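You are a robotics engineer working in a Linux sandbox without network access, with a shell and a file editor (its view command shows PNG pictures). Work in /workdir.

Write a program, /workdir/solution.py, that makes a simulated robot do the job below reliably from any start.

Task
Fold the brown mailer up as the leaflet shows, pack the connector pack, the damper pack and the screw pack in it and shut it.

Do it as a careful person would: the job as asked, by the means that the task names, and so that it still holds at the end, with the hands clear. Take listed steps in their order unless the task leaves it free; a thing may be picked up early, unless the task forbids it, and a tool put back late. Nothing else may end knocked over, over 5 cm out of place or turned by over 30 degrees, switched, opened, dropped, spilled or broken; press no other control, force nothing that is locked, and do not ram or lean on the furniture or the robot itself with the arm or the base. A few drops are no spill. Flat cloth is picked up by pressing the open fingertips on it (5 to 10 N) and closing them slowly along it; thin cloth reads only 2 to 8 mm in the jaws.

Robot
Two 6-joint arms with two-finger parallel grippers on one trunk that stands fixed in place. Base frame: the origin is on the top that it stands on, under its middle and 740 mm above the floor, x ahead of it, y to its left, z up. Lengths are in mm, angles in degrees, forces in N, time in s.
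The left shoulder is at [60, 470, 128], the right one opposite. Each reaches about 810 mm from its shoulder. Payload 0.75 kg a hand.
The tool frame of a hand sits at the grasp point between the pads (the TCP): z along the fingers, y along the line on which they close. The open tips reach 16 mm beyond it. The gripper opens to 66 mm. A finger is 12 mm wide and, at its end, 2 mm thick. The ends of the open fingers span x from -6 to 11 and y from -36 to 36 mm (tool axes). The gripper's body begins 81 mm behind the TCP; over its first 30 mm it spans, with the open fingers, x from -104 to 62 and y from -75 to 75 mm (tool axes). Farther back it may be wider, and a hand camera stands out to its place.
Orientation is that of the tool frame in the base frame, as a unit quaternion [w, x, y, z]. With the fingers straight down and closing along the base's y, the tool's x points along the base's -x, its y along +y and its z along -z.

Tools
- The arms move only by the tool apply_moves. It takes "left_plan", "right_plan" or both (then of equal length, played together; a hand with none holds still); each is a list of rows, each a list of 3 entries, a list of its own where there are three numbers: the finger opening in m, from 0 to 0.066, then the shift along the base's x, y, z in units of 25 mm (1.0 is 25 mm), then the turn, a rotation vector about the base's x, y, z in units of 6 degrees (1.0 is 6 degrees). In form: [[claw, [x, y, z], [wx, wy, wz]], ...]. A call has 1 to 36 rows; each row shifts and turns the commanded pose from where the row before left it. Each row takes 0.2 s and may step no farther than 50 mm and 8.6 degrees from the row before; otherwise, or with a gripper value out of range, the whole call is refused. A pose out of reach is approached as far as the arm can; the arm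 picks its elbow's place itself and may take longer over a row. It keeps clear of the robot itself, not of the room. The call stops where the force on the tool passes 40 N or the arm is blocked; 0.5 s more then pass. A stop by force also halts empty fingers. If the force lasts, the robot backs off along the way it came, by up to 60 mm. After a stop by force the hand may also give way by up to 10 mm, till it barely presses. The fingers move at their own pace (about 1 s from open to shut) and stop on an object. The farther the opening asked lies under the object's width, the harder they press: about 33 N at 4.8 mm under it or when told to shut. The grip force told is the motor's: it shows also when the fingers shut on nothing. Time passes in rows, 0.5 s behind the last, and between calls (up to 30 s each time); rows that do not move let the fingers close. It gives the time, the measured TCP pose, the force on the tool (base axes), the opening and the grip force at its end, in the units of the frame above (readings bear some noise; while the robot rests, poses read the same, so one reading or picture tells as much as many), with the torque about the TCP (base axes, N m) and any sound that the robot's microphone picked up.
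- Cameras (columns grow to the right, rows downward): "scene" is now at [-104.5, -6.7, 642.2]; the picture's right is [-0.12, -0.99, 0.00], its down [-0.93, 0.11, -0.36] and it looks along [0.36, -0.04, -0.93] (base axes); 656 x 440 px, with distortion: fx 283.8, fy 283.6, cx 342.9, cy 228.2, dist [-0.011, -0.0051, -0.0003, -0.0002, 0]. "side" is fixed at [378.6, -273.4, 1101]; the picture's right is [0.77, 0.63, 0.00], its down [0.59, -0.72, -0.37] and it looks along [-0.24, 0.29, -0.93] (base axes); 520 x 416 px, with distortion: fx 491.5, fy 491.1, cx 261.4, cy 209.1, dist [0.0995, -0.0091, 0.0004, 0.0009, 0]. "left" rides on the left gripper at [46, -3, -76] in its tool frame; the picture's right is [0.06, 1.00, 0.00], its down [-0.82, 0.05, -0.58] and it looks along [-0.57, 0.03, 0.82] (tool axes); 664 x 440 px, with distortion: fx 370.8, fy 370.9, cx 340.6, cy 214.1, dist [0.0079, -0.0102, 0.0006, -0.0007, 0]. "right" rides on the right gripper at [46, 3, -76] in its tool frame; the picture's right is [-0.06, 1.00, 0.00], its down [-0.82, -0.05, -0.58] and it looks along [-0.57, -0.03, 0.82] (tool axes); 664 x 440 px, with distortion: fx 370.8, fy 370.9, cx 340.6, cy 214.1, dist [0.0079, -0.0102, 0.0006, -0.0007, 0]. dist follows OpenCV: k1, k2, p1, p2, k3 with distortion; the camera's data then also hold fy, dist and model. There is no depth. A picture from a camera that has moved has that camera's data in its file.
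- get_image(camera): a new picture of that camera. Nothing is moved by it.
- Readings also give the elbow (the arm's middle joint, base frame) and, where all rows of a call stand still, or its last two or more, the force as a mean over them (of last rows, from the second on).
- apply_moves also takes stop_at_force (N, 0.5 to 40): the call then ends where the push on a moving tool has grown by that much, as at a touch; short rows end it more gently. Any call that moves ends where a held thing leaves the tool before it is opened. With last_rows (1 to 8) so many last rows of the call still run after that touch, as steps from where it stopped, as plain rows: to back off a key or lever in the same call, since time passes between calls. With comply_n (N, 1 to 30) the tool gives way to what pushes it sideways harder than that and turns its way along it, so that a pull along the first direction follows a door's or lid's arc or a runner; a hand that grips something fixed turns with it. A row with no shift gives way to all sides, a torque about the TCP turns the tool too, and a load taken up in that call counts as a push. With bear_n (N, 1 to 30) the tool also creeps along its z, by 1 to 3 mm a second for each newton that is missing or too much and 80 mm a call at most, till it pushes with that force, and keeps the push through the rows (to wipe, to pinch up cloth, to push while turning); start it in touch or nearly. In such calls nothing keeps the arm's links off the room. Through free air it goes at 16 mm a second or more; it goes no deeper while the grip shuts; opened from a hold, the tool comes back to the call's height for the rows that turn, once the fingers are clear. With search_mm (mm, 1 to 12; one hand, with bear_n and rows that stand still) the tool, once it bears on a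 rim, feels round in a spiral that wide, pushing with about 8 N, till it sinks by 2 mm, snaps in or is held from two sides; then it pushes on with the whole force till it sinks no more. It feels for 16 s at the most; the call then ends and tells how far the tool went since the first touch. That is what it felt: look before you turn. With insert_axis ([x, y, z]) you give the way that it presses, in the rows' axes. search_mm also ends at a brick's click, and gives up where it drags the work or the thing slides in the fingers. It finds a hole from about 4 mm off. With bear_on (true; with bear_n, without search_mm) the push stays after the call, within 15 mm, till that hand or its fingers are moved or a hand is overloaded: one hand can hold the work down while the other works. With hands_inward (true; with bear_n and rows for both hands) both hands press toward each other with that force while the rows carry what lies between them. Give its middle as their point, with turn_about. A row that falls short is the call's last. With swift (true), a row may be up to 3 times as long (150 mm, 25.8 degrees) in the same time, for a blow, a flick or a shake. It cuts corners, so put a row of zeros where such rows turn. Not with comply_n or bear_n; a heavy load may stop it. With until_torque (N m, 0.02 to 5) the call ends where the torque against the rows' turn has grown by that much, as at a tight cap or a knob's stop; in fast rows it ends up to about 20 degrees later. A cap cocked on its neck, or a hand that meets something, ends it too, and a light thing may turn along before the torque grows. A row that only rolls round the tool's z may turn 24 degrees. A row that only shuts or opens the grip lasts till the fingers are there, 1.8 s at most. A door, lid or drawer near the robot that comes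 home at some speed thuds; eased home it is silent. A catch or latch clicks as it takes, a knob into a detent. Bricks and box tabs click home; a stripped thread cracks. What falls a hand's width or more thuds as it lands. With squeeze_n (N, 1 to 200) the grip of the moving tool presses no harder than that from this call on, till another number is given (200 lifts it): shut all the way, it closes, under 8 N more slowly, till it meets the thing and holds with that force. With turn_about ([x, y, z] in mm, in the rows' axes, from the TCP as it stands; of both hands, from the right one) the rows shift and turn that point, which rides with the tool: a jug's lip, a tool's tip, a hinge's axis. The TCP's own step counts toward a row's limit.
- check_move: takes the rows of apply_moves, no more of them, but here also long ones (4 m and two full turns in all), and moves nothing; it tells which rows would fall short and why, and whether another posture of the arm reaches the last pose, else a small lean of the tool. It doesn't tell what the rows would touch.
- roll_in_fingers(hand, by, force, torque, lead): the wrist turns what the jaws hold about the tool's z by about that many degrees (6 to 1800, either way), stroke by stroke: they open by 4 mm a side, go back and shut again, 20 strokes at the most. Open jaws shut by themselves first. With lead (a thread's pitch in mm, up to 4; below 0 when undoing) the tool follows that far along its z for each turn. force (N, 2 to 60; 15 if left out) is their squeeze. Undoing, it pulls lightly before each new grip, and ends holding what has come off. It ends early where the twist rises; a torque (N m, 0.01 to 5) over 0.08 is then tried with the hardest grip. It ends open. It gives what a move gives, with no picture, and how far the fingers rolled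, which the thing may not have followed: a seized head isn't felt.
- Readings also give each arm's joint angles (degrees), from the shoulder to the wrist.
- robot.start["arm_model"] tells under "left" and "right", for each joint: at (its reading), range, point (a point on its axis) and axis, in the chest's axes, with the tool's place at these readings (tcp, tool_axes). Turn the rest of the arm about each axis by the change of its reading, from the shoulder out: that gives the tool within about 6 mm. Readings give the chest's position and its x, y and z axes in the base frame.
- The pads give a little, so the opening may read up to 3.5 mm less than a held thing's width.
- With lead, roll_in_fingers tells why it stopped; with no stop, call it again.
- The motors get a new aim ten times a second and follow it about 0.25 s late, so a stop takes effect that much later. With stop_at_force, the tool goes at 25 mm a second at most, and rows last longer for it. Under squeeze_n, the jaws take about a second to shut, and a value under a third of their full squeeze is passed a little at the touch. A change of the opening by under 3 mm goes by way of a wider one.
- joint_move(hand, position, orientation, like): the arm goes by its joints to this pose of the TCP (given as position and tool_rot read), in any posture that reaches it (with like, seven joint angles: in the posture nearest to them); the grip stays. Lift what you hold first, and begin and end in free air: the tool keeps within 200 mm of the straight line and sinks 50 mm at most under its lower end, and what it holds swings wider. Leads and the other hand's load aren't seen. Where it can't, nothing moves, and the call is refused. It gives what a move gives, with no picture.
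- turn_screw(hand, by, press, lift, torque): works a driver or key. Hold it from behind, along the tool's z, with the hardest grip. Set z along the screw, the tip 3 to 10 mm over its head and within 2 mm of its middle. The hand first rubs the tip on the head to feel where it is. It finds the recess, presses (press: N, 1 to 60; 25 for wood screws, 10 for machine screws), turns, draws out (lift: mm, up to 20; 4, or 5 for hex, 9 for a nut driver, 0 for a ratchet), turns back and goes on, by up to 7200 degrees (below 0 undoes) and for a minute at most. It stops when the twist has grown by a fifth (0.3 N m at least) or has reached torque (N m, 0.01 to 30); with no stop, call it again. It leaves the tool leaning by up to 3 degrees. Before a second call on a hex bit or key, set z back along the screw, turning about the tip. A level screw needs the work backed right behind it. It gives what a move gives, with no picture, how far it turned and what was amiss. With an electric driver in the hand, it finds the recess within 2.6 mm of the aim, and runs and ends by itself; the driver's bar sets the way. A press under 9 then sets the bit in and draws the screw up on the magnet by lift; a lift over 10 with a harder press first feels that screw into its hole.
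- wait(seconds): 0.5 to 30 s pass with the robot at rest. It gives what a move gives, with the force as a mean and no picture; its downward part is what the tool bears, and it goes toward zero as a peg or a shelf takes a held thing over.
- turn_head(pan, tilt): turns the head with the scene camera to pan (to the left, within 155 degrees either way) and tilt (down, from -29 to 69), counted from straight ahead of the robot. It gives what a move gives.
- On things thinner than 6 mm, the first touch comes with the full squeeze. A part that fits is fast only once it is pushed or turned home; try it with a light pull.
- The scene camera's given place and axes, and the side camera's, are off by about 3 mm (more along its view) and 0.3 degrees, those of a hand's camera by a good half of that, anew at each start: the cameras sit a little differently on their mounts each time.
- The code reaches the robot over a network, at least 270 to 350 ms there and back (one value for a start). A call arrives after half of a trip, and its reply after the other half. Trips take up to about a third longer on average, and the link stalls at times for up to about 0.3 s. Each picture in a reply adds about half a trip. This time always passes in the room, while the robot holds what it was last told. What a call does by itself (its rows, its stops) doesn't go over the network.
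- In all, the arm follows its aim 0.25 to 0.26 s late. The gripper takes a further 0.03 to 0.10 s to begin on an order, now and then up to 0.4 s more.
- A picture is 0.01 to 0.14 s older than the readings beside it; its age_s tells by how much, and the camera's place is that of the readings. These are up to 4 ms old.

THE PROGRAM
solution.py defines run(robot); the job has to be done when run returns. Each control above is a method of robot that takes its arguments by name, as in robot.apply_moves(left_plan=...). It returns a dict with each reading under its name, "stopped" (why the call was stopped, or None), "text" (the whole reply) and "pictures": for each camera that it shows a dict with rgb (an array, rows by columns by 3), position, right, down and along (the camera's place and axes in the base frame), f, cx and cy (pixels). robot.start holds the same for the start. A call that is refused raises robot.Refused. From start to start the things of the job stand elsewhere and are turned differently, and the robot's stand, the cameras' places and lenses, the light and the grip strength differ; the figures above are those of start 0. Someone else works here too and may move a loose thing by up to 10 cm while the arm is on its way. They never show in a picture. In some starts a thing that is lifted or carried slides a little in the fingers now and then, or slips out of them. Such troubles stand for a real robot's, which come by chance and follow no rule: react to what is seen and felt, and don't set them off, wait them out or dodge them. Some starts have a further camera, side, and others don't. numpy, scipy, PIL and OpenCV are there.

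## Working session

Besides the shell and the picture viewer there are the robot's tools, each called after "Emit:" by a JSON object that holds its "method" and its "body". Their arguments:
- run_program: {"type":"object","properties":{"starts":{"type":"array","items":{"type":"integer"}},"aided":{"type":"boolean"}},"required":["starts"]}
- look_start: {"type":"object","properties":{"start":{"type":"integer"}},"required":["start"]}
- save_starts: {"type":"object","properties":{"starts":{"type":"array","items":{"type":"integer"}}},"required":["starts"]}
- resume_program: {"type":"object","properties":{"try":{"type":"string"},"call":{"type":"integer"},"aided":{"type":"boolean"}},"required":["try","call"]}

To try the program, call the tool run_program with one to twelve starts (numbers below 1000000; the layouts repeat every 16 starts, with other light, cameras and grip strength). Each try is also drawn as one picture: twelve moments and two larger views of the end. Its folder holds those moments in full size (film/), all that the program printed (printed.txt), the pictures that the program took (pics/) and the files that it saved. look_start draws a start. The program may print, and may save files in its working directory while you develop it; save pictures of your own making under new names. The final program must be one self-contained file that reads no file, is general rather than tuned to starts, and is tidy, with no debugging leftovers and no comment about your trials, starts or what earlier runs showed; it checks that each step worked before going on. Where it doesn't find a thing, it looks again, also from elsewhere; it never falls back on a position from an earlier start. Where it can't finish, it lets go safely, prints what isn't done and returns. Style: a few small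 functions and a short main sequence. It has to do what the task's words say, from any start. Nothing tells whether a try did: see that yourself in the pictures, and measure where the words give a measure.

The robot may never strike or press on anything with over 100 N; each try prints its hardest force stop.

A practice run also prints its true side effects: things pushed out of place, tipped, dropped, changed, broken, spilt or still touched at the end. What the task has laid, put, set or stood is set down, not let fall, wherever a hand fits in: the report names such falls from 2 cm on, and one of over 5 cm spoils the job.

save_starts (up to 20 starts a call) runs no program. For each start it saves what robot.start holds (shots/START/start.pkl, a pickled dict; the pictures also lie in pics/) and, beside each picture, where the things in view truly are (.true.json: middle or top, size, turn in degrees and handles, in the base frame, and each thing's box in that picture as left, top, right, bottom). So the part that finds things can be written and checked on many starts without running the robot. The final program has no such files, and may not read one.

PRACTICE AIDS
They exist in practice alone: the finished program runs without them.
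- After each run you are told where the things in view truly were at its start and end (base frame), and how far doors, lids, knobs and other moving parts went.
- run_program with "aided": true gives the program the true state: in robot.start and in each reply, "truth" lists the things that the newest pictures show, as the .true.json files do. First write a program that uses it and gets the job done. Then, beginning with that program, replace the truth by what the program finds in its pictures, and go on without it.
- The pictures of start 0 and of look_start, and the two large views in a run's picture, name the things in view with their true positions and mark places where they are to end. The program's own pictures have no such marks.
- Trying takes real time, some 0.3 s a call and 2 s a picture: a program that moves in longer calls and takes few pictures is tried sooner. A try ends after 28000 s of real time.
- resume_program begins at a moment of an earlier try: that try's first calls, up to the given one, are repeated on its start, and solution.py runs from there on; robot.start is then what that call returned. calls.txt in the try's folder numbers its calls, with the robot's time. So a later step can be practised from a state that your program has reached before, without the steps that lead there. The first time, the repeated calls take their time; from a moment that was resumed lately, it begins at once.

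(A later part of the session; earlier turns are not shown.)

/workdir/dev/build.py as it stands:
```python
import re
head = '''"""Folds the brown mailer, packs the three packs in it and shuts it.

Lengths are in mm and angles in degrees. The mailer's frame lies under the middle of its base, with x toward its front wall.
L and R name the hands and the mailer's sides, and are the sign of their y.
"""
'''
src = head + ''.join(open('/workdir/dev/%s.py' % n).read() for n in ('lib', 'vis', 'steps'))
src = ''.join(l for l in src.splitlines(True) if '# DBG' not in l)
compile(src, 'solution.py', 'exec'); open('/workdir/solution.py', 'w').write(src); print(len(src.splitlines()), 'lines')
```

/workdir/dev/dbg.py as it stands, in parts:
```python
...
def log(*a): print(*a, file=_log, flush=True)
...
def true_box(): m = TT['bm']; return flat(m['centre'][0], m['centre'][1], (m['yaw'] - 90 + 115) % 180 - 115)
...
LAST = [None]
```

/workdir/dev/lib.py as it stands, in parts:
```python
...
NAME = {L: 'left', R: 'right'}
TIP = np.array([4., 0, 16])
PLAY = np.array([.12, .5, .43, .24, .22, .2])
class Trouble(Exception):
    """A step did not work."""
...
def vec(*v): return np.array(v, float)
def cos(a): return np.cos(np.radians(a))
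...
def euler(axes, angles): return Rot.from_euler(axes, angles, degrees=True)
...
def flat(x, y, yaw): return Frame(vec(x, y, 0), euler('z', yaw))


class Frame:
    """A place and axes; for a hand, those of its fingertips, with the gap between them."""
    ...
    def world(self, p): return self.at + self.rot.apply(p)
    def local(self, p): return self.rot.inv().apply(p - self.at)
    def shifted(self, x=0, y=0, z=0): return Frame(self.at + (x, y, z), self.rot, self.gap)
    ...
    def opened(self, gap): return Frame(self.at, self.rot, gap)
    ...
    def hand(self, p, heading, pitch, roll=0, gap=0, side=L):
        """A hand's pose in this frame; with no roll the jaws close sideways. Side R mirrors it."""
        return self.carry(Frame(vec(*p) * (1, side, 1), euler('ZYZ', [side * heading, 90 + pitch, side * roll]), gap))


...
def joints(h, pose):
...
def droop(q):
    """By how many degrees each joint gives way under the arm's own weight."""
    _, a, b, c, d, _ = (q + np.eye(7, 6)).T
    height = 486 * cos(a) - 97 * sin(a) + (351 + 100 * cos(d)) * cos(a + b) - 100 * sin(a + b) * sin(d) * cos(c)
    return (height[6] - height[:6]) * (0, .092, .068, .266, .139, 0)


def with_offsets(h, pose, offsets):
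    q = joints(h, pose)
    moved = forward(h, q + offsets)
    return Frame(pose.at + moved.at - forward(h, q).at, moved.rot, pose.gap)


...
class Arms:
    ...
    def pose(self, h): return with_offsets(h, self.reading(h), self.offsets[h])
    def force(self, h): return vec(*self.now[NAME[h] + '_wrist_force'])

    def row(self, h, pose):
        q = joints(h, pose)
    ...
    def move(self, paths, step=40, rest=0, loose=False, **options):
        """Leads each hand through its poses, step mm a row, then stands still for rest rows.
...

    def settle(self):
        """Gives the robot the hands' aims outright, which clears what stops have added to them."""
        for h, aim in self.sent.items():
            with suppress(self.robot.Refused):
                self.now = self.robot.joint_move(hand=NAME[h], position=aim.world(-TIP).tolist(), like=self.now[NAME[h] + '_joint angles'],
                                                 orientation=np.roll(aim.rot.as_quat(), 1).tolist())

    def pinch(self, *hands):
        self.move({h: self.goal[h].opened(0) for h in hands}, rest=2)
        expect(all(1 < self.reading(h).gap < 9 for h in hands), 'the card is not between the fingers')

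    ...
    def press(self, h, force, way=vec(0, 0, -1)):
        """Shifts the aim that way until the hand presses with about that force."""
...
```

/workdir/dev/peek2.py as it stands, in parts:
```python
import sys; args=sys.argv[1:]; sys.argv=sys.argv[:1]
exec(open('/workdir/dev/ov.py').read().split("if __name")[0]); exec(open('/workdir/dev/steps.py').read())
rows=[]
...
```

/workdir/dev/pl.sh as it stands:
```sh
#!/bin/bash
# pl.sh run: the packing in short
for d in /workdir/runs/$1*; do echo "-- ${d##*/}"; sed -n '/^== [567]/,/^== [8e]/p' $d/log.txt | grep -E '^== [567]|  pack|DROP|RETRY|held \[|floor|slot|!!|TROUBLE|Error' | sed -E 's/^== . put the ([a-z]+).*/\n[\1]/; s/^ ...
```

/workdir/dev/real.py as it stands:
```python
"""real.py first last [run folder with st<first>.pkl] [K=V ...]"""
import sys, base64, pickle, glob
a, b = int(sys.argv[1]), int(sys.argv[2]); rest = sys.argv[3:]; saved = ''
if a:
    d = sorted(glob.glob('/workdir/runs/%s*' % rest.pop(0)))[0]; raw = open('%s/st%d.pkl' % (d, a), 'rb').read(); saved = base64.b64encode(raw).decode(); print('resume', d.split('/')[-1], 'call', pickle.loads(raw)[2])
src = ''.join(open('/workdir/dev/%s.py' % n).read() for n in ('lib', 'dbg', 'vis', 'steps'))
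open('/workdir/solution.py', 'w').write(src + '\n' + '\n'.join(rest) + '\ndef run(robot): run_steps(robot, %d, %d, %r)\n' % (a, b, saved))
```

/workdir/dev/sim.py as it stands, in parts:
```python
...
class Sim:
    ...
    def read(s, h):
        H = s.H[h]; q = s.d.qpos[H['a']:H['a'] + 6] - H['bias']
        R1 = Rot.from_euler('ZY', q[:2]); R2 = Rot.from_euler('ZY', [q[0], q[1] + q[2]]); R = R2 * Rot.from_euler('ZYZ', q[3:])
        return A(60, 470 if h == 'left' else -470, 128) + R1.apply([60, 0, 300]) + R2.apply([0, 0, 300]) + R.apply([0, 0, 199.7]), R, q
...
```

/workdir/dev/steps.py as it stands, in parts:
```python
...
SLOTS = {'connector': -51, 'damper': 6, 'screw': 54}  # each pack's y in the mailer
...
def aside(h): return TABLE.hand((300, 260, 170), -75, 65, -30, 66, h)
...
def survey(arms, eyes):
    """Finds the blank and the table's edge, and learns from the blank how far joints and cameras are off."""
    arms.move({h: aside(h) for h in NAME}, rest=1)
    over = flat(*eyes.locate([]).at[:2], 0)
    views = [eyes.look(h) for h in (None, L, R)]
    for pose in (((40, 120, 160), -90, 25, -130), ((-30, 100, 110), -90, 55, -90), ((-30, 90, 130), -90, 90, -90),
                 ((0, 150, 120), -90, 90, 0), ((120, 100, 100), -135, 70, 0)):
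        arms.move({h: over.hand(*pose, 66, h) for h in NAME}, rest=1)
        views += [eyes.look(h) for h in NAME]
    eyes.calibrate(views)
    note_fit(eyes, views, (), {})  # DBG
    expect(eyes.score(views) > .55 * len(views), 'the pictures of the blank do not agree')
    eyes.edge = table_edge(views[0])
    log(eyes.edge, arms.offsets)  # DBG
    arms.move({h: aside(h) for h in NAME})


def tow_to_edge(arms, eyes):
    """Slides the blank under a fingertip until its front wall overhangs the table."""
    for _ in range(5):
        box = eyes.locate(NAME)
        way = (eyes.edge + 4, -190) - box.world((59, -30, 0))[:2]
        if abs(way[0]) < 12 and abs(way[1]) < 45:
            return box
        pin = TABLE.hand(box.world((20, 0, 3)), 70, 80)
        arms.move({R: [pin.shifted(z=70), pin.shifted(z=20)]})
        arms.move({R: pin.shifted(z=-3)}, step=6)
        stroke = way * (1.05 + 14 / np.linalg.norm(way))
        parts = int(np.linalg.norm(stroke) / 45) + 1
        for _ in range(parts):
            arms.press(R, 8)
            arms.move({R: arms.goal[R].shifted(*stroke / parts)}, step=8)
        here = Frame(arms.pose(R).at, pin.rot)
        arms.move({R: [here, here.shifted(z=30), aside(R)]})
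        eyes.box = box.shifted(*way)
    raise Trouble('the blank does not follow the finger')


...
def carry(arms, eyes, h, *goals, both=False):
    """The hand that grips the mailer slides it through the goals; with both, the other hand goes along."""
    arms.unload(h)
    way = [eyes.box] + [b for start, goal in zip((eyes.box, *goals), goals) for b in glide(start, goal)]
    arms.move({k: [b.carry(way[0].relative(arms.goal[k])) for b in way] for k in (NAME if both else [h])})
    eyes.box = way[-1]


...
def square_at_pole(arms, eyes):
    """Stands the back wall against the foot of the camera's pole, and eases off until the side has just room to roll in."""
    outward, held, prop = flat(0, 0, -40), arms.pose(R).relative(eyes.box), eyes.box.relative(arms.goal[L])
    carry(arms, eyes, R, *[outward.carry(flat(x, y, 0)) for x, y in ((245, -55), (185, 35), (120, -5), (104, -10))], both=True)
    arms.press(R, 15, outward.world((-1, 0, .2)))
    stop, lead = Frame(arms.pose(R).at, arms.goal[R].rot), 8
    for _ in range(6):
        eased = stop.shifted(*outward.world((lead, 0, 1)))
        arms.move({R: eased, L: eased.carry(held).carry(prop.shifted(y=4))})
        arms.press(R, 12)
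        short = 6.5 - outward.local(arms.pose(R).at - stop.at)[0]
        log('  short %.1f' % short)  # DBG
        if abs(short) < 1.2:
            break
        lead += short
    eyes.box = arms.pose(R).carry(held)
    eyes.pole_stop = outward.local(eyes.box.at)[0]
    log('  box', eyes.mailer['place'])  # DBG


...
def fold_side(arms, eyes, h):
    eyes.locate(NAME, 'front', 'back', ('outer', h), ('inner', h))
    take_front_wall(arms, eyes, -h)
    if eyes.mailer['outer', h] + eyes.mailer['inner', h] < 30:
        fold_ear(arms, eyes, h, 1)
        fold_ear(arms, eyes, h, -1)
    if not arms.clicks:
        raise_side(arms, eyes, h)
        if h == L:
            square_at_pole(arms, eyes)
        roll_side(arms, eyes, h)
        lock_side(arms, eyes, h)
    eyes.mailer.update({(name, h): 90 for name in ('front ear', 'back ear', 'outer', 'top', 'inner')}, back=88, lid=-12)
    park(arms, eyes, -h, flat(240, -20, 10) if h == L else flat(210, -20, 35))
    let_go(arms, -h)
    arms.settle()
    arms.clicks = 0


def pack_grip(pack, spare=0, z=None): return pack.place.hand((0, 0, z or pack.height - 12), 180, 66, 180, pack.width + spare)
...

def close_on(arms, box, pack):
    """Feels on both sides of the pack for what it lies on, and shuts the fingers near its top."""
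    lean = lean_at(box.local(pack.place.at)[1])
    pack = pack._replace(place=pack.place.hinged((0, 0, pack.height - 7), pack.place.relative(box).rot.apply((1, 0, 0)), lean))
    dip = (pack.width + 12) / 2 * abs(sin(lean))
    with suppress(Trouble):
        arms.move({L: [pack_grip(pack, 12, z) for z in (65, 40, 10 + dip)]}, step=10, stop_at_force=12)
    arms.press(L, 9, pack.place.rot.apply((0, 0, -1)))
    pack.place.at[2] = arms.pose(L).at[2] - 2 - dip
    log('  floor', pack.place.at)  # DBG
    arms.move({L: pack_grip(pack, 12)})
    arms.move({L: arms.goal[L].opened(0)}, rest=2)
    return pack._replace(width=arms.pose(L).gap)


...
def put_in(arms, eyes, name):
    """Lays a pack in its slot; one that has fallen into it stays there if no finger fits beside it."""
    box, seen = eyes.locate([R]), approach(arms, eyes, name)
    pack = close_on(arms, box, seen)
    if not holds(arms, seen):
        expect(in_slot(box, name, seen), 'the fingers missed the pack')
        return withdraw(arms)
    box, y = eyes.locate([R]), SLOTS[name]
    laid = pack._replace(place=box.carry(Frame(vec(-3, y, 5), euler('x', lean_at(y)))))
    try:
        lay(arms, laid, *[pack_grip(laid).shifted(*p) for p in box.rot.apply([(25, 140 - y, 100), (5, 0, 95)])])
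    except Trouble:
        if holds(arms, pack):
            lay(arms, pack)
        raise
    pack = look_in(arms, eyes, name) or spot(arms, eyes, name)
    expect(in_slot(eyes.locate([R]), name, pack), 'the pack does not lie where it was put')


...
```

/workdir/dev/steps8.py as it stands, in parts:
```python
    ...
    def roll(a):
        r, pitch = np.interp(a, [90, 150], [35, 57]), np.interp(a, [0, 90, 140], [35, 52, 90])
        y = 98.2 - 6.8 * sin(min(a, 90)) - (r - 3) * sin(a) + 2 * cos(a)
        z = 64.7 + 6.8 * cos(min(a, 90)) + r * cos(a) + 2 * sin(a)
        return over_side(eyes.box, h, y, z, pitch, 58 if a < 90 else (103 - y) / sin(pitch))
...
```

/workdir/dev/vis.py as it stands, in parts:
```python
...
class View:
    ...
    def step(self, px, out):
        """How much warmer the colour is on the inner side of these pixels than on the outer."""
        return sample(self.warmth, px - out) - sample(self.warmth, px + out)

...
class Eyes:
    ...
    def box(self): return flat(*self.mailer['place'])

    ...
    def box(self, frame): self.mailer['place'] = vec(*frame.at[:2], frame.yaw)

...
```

```bash
cd /workdir/dev; cp lib.py lib12.py; python - <<'E'
l = open('lib.py').read()
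i, j = l.index("    def settle("), l.index("    def pinch(")
l = l[:i] + '''    def swing(self, poses):
        """Takes each hand to its pose by the joints, elbow up; this also clears what stops have added to its aim."""
        for h, pose in poses.items():
            aim = self.aim(h, pose)
            with suppress(self.robot.Refused):
                self.now = self.robot.joint_move(hand=NAME[h], position=aim.world(-TIP).tolist(),
                                                 orientation=np.roll(aim.rot.as_quat(), 1).tolist(),
                                                 like=np.insert(joints(h, aim), 2, 0).tolist())
                self.sent[h], self.goal[h] = aim, pose

''' + l[j:]
l = l.replace('''        q = joints(h, pose)
        self.lead[h] = np.clip(self.lead[h] + 2 * (q - joints(h, self.goal[h])), -PLAY, PLAY)
        old, new = self.sent[h], with_offsets(h, pose, self.lead[h] - droop(q) - self.offsets[h])
''', '''        self.lead[h] = np.clip(self.lead[h] + 2 * (joints(h, pose) - joints(h, self.goal[h])), -PLAY, PLAY)
        old, new = self.sent[h], self.aim(h, pose)
''')
l = l.replace("'_wrist_force'])\n", "'_wrist_force'])\n    def aim(self, h, pose): return with_offsets(h, pose, self.lead[h] - droop(joints(h, pose)) - self.offsets[h])\n", 1)
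open('lib.py', 'w').write(l)
s = open('steps.py').read()
s = s.replace("arms.settle()", "arms.swing(arms.goal)")
s = s.replace('''    arms.move({h: aside(h) for h in NAME}, rest=1)
    over =''', '''    arms.swing({h: aside(h) for h in NAME})
    arms.move({h: aside(h) for h in NAME}, rest=1)
    over =''')
s = s.replace('''def close_on(''', '''def drag_from_wall(arms, box, pack):
    """One fingertip drags the pack away from the left wall, while the other keeps the wall from following."""
    def spread(gap, z): return box.carry(Frame(vec(x, 83 - gap * cos(20), z), euler('x', 20))).hand((0, gap / 2, 0), 180, 66, 180, gap)
    x = box.local(pack.place.at)[0]
    arms.move({L: [spread(9, 75).shifted(*box.rot.apply((0, -15, 0))), spread(9, pack.height + 8)]}, step=10)
    arms.press(L, 9)
    z = arms.goal[L].at[2] - spread(9, 0).at[2]
    arms.move({L: [spread(gap, z) for gap in range(13, 38, 4)]}, rest=2)
    arms.move({L: spread(37, 90)}, step=20)


def close_on(''')
s = s.replace('''    pack = close_on(arms, box, seen)
''', '''    if 75 < box.local(seen.place.at)[1] + seen.width / 2 < 100:
        drag_from_wall(arms, box, seen)
        raise Trouble('the pack lay too close to the wall')
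    pack = close_on(arms, box, seen)
''').replace("    for _ in range(5):\n        try:\n            step(", "    for _ in range(6):\n        try:\n            step(")
open('steps.py', 'w').write(s)
E
cat > drop2.py <<'E'
_lay, _done = lay, set()
def lay(arms, pack, *way):
    if LAST[0] in _done or not way: return _lay(arms, pack, *way)
    _done.add(LAST[0]); B = true_box()
    at = pack_grip(pack._replace(place=B.carry(flat(0, 0, 0).shifted(3, 0, 72)))).opened(0)
    off = B.local(pack.place.at)[1] - SLOTS[LAST[0]]
    at = at.shifted(*B.rot.apply((0, off + 84 - pack.width / 2, 0)))
    arms.move({L: [arms.goal[L].shifted(z=70), way[0].opened(0), at.shifted(z=20), at, at.shifted(z=-pack.height + 8)]})
    arms.move({L: arms.goal[L].opened(pack.width + 8)}, rest=2)
    log('  DROP wall')
    raise Trouble('test drop')
_in = in_slot
def in_slot(box, name, pack):
    if pack: log('  slot', box.local(pack.place.at)[:2] - (0, SLOTS[name]))
    return _in(box, name, pack)
E
python real.py 5 7 072_start65 "SNAP=None" "$(cat drop2.py)"
```

```text
resume 072_start65 call 212
```

Emit:
{"method": "resume_program", "body": {"try": "072_start65", "call": 212, "aided": true}}

```text
start 65: the program ran to its end; ended at 883 s after 301 calls; force stops 0; side effects: sp screw was dropped, not set down; screw pack was let fall 5 cm into its place; picture: runs/080_start65/film.png
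truly, at the start (base frame, mm): brown mailer middle [180.0, -43.0, 2.0], turned 66.0 degrees; connector pack middle [141.0, 334.0, 28.0], turned 86.0 degrees; brown mailer inside top [177.0, -41.0, 3.0], turned 66.0 degrees; damper pack middle [220.0, 330.0, 23.0], turned 91.0 degrees; screw pack middle [62.0, 338.0, 22.0], turned 81.0 degrees; parts board middle [138.0, 334.0, 6.0], turned 87.0 degrees; brown mailer right inner wall middle [262.0, 139.0, 2.0], turned to 0.0 degrees (shut 90.0, open 0.0); brown mailer left front ear middle [212.0, -190.0, 2.0], turned to -0.0 degrees (shut 90.0, open 0.0); brown mailer right wall top middle [248.0, 107.0, 2.0], turned to 0.0 degrees (shut 90.0, open 0.0)
truly, at the end (base frame, mm): brown mailer middle [231.0, -11.0, 2.0], turned 130.0 degrees; connector pack middle [259.0, -49.0, 19.0], turned -138.0 degrees; brown mailer inside top [228.0, -14.0, 3.0], turned 130.0 degrees; damper pack middle [229.0, -8.0, 14.0], turned -137.0 degrees; screw pack middle [220.0, 31.0, 13.0], turned -137.0 degrees; brown mailer left lid wing middle [244.0, -145.0, 120.0], turned to 0.6 degrees (shut 90.0, open 0.0); brown mailer left wall top middle [293.0, -84.0, 64.0], turned to 93.0 degrees (shut 90.0, open 0.0); brown mailer left back ear middle [267.0, -106.0, 32.0], turned to 89.5 degrees (shut 90.0, open 0.0); brown mailer left outer wall middle [295.0, -87.0, 33.0], turned to 89.5 degrees (shut 90.0, open 0.0); brown mailer left inner wall middle [290.0, -81.0, 33.0], turned to 86.4 degrees (shut 90.0, open 0.0); brown mailer tuck flap middle [154.0, -76.0, 201.0], turned to 0.1 degrees (shut 90.0, open 0.0); brown mailer lid middle [172.0, -61.0, 120.0], turned to -15.0 degrees (shut 90.0, open 0.0); parts board middle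 [138.0, 334.0, 6.0], turned 87.0 degrees; brown mailer right front ear middle [197.0, 84.0, 34.0], turned to 89.5 degrees (shut 90.0, open 0.0); brown mailer right wall top middle [170.0, 62.0, 64.0], turned to 93.2 degrees (shut 90.0, open 0.0); brown mailer back wall middle [186.0, -50.0, 33.0], turned to 88.5 degrees (shut 90.0, open 0.0)
truly, parts that move: brown mailer right inner wall turns from 90 (shut) to 0 (open) degrees: 0 at the start, 0 to 86.2 on the way, 86.2 at the end; brown mailer left front ear turns from 90 (shut) to 0 (open) degrees: -0 at the start, -0 to 89.5 on the way, 89.5 at the end; brown mailer right wall top turns from 90 (shut) to 0 (open) degrees: 0 at the start, 0 to 93.3 on the way, 93.2 at the end; brown mailer left lid wing turns from 90 (shut) to 0 (open) degrees: 0.6 at the start, 0.6 to 0.6 on the way, 0.6 at the end; brown mailer left wall top turns from 90 (shut) to 0 (open) degrees: 93.1 at the start, 93 to 93.1 on the way, 93 at the end; brown mailer left outer wall turns from 90 (shut) to 0 (open) degrees: 89.6 at the start, 89.5 to 89.6 on the way, 89.5 at the end; brown mailer left inner wall turns from 90 (shut) to 0 (open) degrees: 86.3 at the start, 86.3 to 86.4 on the way, 86.4 at the end; brown mailer tuck flap turns from 90 (shut) to 0 (open) degrees: 0.1 at the start, 0.1 to 0.1 on the way, 0.1 at the end
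put_in: test drop
put_in: the pack lay too close to the wall
put_in: test drop
put_in: the pack lay too close to the wall
put_in: stopped in row 7 (left hand): the held thing left the tool; the commanded pose is now the measured one
put_in: test drop
put_in: the pack lay too close to the wall
```

```bash
cd /workdir/dev; r=$(ls ../runs | tail -1); ./pl.sh $r | cut -c1-1100
```

```text
-- 080_start65
;[connector];1s 141,334,28/86/0 f2.2 e2 -5 -0 w52;2l  f4.8 e-0 -5 -1 w52;3l  f5.4 e-0 -5 -1 w52;floor 12.8;DROP wall;held [-301.2 68.7 -42.5] 0;RETRY test drop;4s 187,33,19/-143/0 f2.6 e-5 -5 -0 w52;5l  f8.0 e-3 -4 -0 w52;6l  f7.5 e-3 -4 -0 w52;RETRY the pack lay too close to the wall;7s 200,14,19/-143/0 f2.4 e-6 -5 -1 w52;8l  f5.6 e-5 -4 -0 w52;9l  f7.7 e-4 -5 -0 w52;floor 3.1;held [-5.7 -0.4 0.3] 11;10l 249,-54,19/-142/0 f4.8 e-5 -2 1 w52;slot [-0.9 9.1]
[damper];11s 220,330,23/91/0 f1.9 e1 -6 -0 w28;12l  f4.6 e-0 -7 -1 w28;13l  f6.0 e-1 -7 -1 w28;floor 12.3;DROP wall;held [-288.8 -32.4 -43.9] 0;RETRY test drop;14s 187,42,14/-144/0 None;15s  f2.3 e-4 -5 -1 w28;16l  f5.3 e-4 -5 -1 w28;17l  f5.4 e-4 -5 -1 w28;RETRY the pack lay too close to the wall;18s 200,22,14/-144/0 f2.9 e-6 -6 -0 w28;19l  f5.4 e-4 -5 -0 w28;20l  f5.4 e-4 -6 -0 w28;floor 3.1;!! row 7 held;RETRY row 7 held;21s 200,27,14/-139/0 f3.1 e-6 -5 -1 w28;22l  f5.4 e-4 -6 -0 w28;23l  f5.6 e-4 -6 -0 w28;floor 2.8;held [-8.3 0.2 -5.4] 16;24l 222,-9,14/-140/0 f4.7 e-2 -4 -1 w28;slot [0.8 0.2]
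[screw];25s 62,338,22/81/0 f3.3 e3 -4 -0 w40;26l  f2.0 e0 -4 -0 w40;27l  f1.9 e0 -4 -0 w40;floor 13.1;DROP wall;held [-273.1 187. -35.3] 0;RETRY test drop;28s 204,43,13/-137/0 f3.2 e-6 -5 -0 w40;29l  f6.0 e-5 -3 2 w40;30l  f6.2 e-5 -3 -0 w40;RETRY the pack lay too close to the wall;31s 220,31,13/-136/0 f2.7 e-6 -6 1 w40;32l  f4.5 e-4 -4 1 w40;33l  f4.2 e-4 -4 0 w40;!! row 9 force;floor 24.8;slot [ 16.5 -13.1];
```

```bash
cd /workdir/dev; python - <<'E'
s = open('steps.py').read()
old = s[s.index("    try:\n        lay(arms, laid"):s.index("    except Trouble:\n        if holds")]
s = s.replace(old, '''    entry = np.clip(box.local(pack.place.at), (0, -90, 100), (25, 140, 100)) - (0, y, 0)
    try:
        lay(arms, laid, *[pack_grip(laid).shifted(*p) for p in box.rot.apply([entry, (5, 0, 95)])])
''')
open('steps.py', 'w').write(s)
E
sed -n '/^def put_in/,/^def watch/p' steps.py; python real.py 5 9 072_start65 "SNAP=None" "$(cat drop2.py)" "_done.add('screw')"
```

```text
def put_in(arms, eyes, name):
    """Lays a pack in its slot; one that has fallen into it stays there if no finger fits beside it."""
    box, seen = eyes.locate([R]), approach(arms, eyes, name)
    if 75 < box.local(seen.place.at)[1] + seen.width / 2 < 100:
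        drag_from_wall(arms, box, seen)
        raise Trouble('the pack lay too close to the wall')
    pack = close_on(arms, box, seen)
    if not holds(arms, seen):
        expect(in_slot(box, name, seen), 'the fingers missed the pack')
        return withdraw(arms)
    box, y = eyes.locate([R]), SLOTS[name]
    laid = pack._replace(place=box.carry(Frame(vec(-3, y, 5), euler('x', lean_at(y)))))
    entry = np.clip(box.local(pack.place.at), (0, -90, 100), (25, 140, 100)) - (0, y, 0)
    try:
        lay(arms, laid, *[pack_grip(laid).shifted(*p) for p in box.rot.apply([entry, (5, 0, 95)])])
    except Trouble:
        if holds(arms, pack):
            lay(arms, pack)
        raise
    pack = look_in(arms, eyes, name) or spot(arms, eyes, name)
    expect(in_slot(eyes.locate([R]), name, pack), 'the pack does not lie where it was put')


def watch(arms):
resume 072_start65 call 212
```

Emit:
{"method": "resume_program", "body": {"try": "072_start65", "call": 212, "aided": true}}

```text
start 65: the program ran to its end; ended at 862 s after 268 calls; force stops 0; side effects: none; picture: runs/081_start65/film.png
truly, at the start (base frame, mm): brown mailer middle [180.0, -43.0, 2.0], turned 66.0 degrees; connector pack middle [141.0, 334.0, 28.0], turned 86.0 degrees; brown mailer inside top [177.0, -41.0, 3.0], turned 66.0 degrees; damper pack middle [220.0, 330.0, 23.0], turned 91.0 degrees; screw pack middle [62.0, 338.0, 22.0], turned 81.0 degrees; parts board middle [138.0, 334.0, 6.0], turned 87.0 degrees; brown mailer right inner wall middle [262.0, 139.0, 2.0], turned to 0.0 degrees (shut 90.0, open 0.0); brown mailer left front ear middle [212.0, -190.0, 2.0], turned to -0.0 degrees (shut 90.0, open 0.0); brown mailer right wall top middle [248.0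, 107.0, 2.0], turned to 0.0 degrees (shut 90.0, open 0.0)
truly, at the end (base frame, mm): brown mailer middle [115.0, -14.0, 2.0], turned 90.0 degrees; connector pack middle [111.0, -63.0, 19.0], turned -179.0 degrees; damper pack middle [113.0, -11.0, 14.0], turned -180.0 degrees; screw pack middle [119.0, 36.0, 13.0], turned 178.0 degrees; brown mailer left wall top middle [115.0, -110.0, 64.0], turned to 92.6 degrees (shut 90.0, open 0.0); brown mailer right wall top middle [114.0, 81.0, 64.0], turned to 92.9 degrees (shut 90.0, open 0.0); brown mailer left front ear middle [150.0, -109.0, 33.0], turned to 89.5 degrees (shut 90.0, open 0.0); brown mailer left outer wall middle [115.0, -113.0, 33.0], turned to 89.6 degrees (shut 90.0, open 0.0); brown mailer left lid wing middle [113.0, -102.0, 39.0], turned to 89.0 degrees (shut 90.0, open 0.0); brown mailer left inner wall middle [115.0, -106.0, 33.0], turned to 86.8 degrees (shut 90.0, open 0.0); brown mailer right front ear middle [149.0, 81.0, 33.0], turned to 89.5 degrees (shut 90.0, open 0.0); brown mailer right outer wall middle [114.0, 84.0, 33.0], turned to 89.6 degrees (shut 90.0, open 0.0); brown mailer right lid wing middle [112.0, 73.0, 39.0], turned to 89.0 degrees (shut 90.0, open 0.0); brown mailer right inner wall middle [115.0, 77.0, 33.0], turned to 86.5 degrees (shut 90.0, open 0.0); parts board middle [138.0, 334.0, 6.0], turned 87.0 degrees; brown mailer lid middle [112.0, -14.0, 62.0], turned to 93.1 degrees (shut 90.0, open 0.0)
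truly, parts that move: brown mailer right inner wall turns from 90 (shut) to 0 (open) degrees: 0 at the start, 0 to 86.5 on the way, 86.5 at the end; brown mailer left front ear turns from 90 (shut) to 0 (open) degrees: -0 at the start, -0 to 89.5 on the way, 89.5 at the end; brown mailer right wall top turns from 90 (shut) to 0 (open) degrees: 0 at the start, 0 to 93.3 on the way, 92.9 at the end; brown mailer left lid wing turns from 90 (shut) to 0 (open) degrees: 0.6 at the start, 0.6 to 93.3 on the way, 89 at the end; brown mailer left wall top turns from 90 (shut) to 0 (open) degrees: 93.1 at the start, 92.6 to 93.1 on the way, 92.6 at the end; brown mailer left outer wall turns from 90 (shut) to 0 (open) degrees: 89.6 at the start, 89.5 to 89.6 on the way, 89.6 at the end; brown mailer left inner wall turns from 90 (shut) to 0 (open) degrees: 86.3 at the start, 86.3 to 86.8 on the way, 86.8 at the end; brown mailer tuck flap turns from 90 (shut) to 0 (open) degrees: 0.1 at the start, -6 to 120.2 on the way, 86.2 at the end
put_in: test drop
put_in: the pack lay too close to the wall
put_in: test drop
put_in: the pack lay too close to the wall
```

```bash
cd /workdir/dev; r=$(ls ../runs | tail -1); grep -E 'held \[|slot|RETRY|!!|^== [0-9]' ../runs/$r/log.txt | cut -c1-50 | tr '\n' ';'; tail -1 ../runs/$r/log.txt
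```

```text
== 5 put the connector pack in call 212 Lbe=90 Lfe;  held [-300.9   70.4  -42.3] 0;RETRY test drop;RETRY the pack lay too close to the wall;  held [-5.8  0.   0.8] 11;  slot [-2.8  7.6];== 6 put the damper pack in call 304 Lbe=90 Lfe=90;  held [-292.1  -36.6  -42.4] 0;RETRY test drop;RETRY the pack lay too close to the wall;  held [-3.6 -0.1 -4.3] 13;  slot [-0.5  1. ];== 7 put the screw pack in call 398 Lbe=90 Lfe=90 ;  held [-7.3  0.1 -0.4] 41;  slot [ 5.1 -6.1];== 8 bend the tuck flap call 424 Lbe=90 Lfe=90 Liw;== 9 shut the lid call 450 Lbe=90 Lfe=90 Liw=86 Lo;   !! joints {1: array([-76.2, -28.8, 137.2,   1.1;== end call 480 Lbe=90 Lfe=90 Liw=86 Llw=89 Low=90 Lwt=93 Rbe=90 Rfe=90 Riw=87 Rlw=89 Row=90 Rwt=93 bw=89 fw=87 lid=93 tf=86 box=115,-14,2/0/0
```

```bash
cd /workdir && python dev/build.py && wc -l solution.py && grep -n -i "DBG\|drop_test\|SNAP\|debug\|truth" solution.py | head; python -c "import ast;ast.parse(open('/workdir/solution.py').read())"; md5sum solution.py
```

```text
913 lines
913 solution.py
99e0ba9f6ad47b51f07f6b47e3d18c51  solution.py
```

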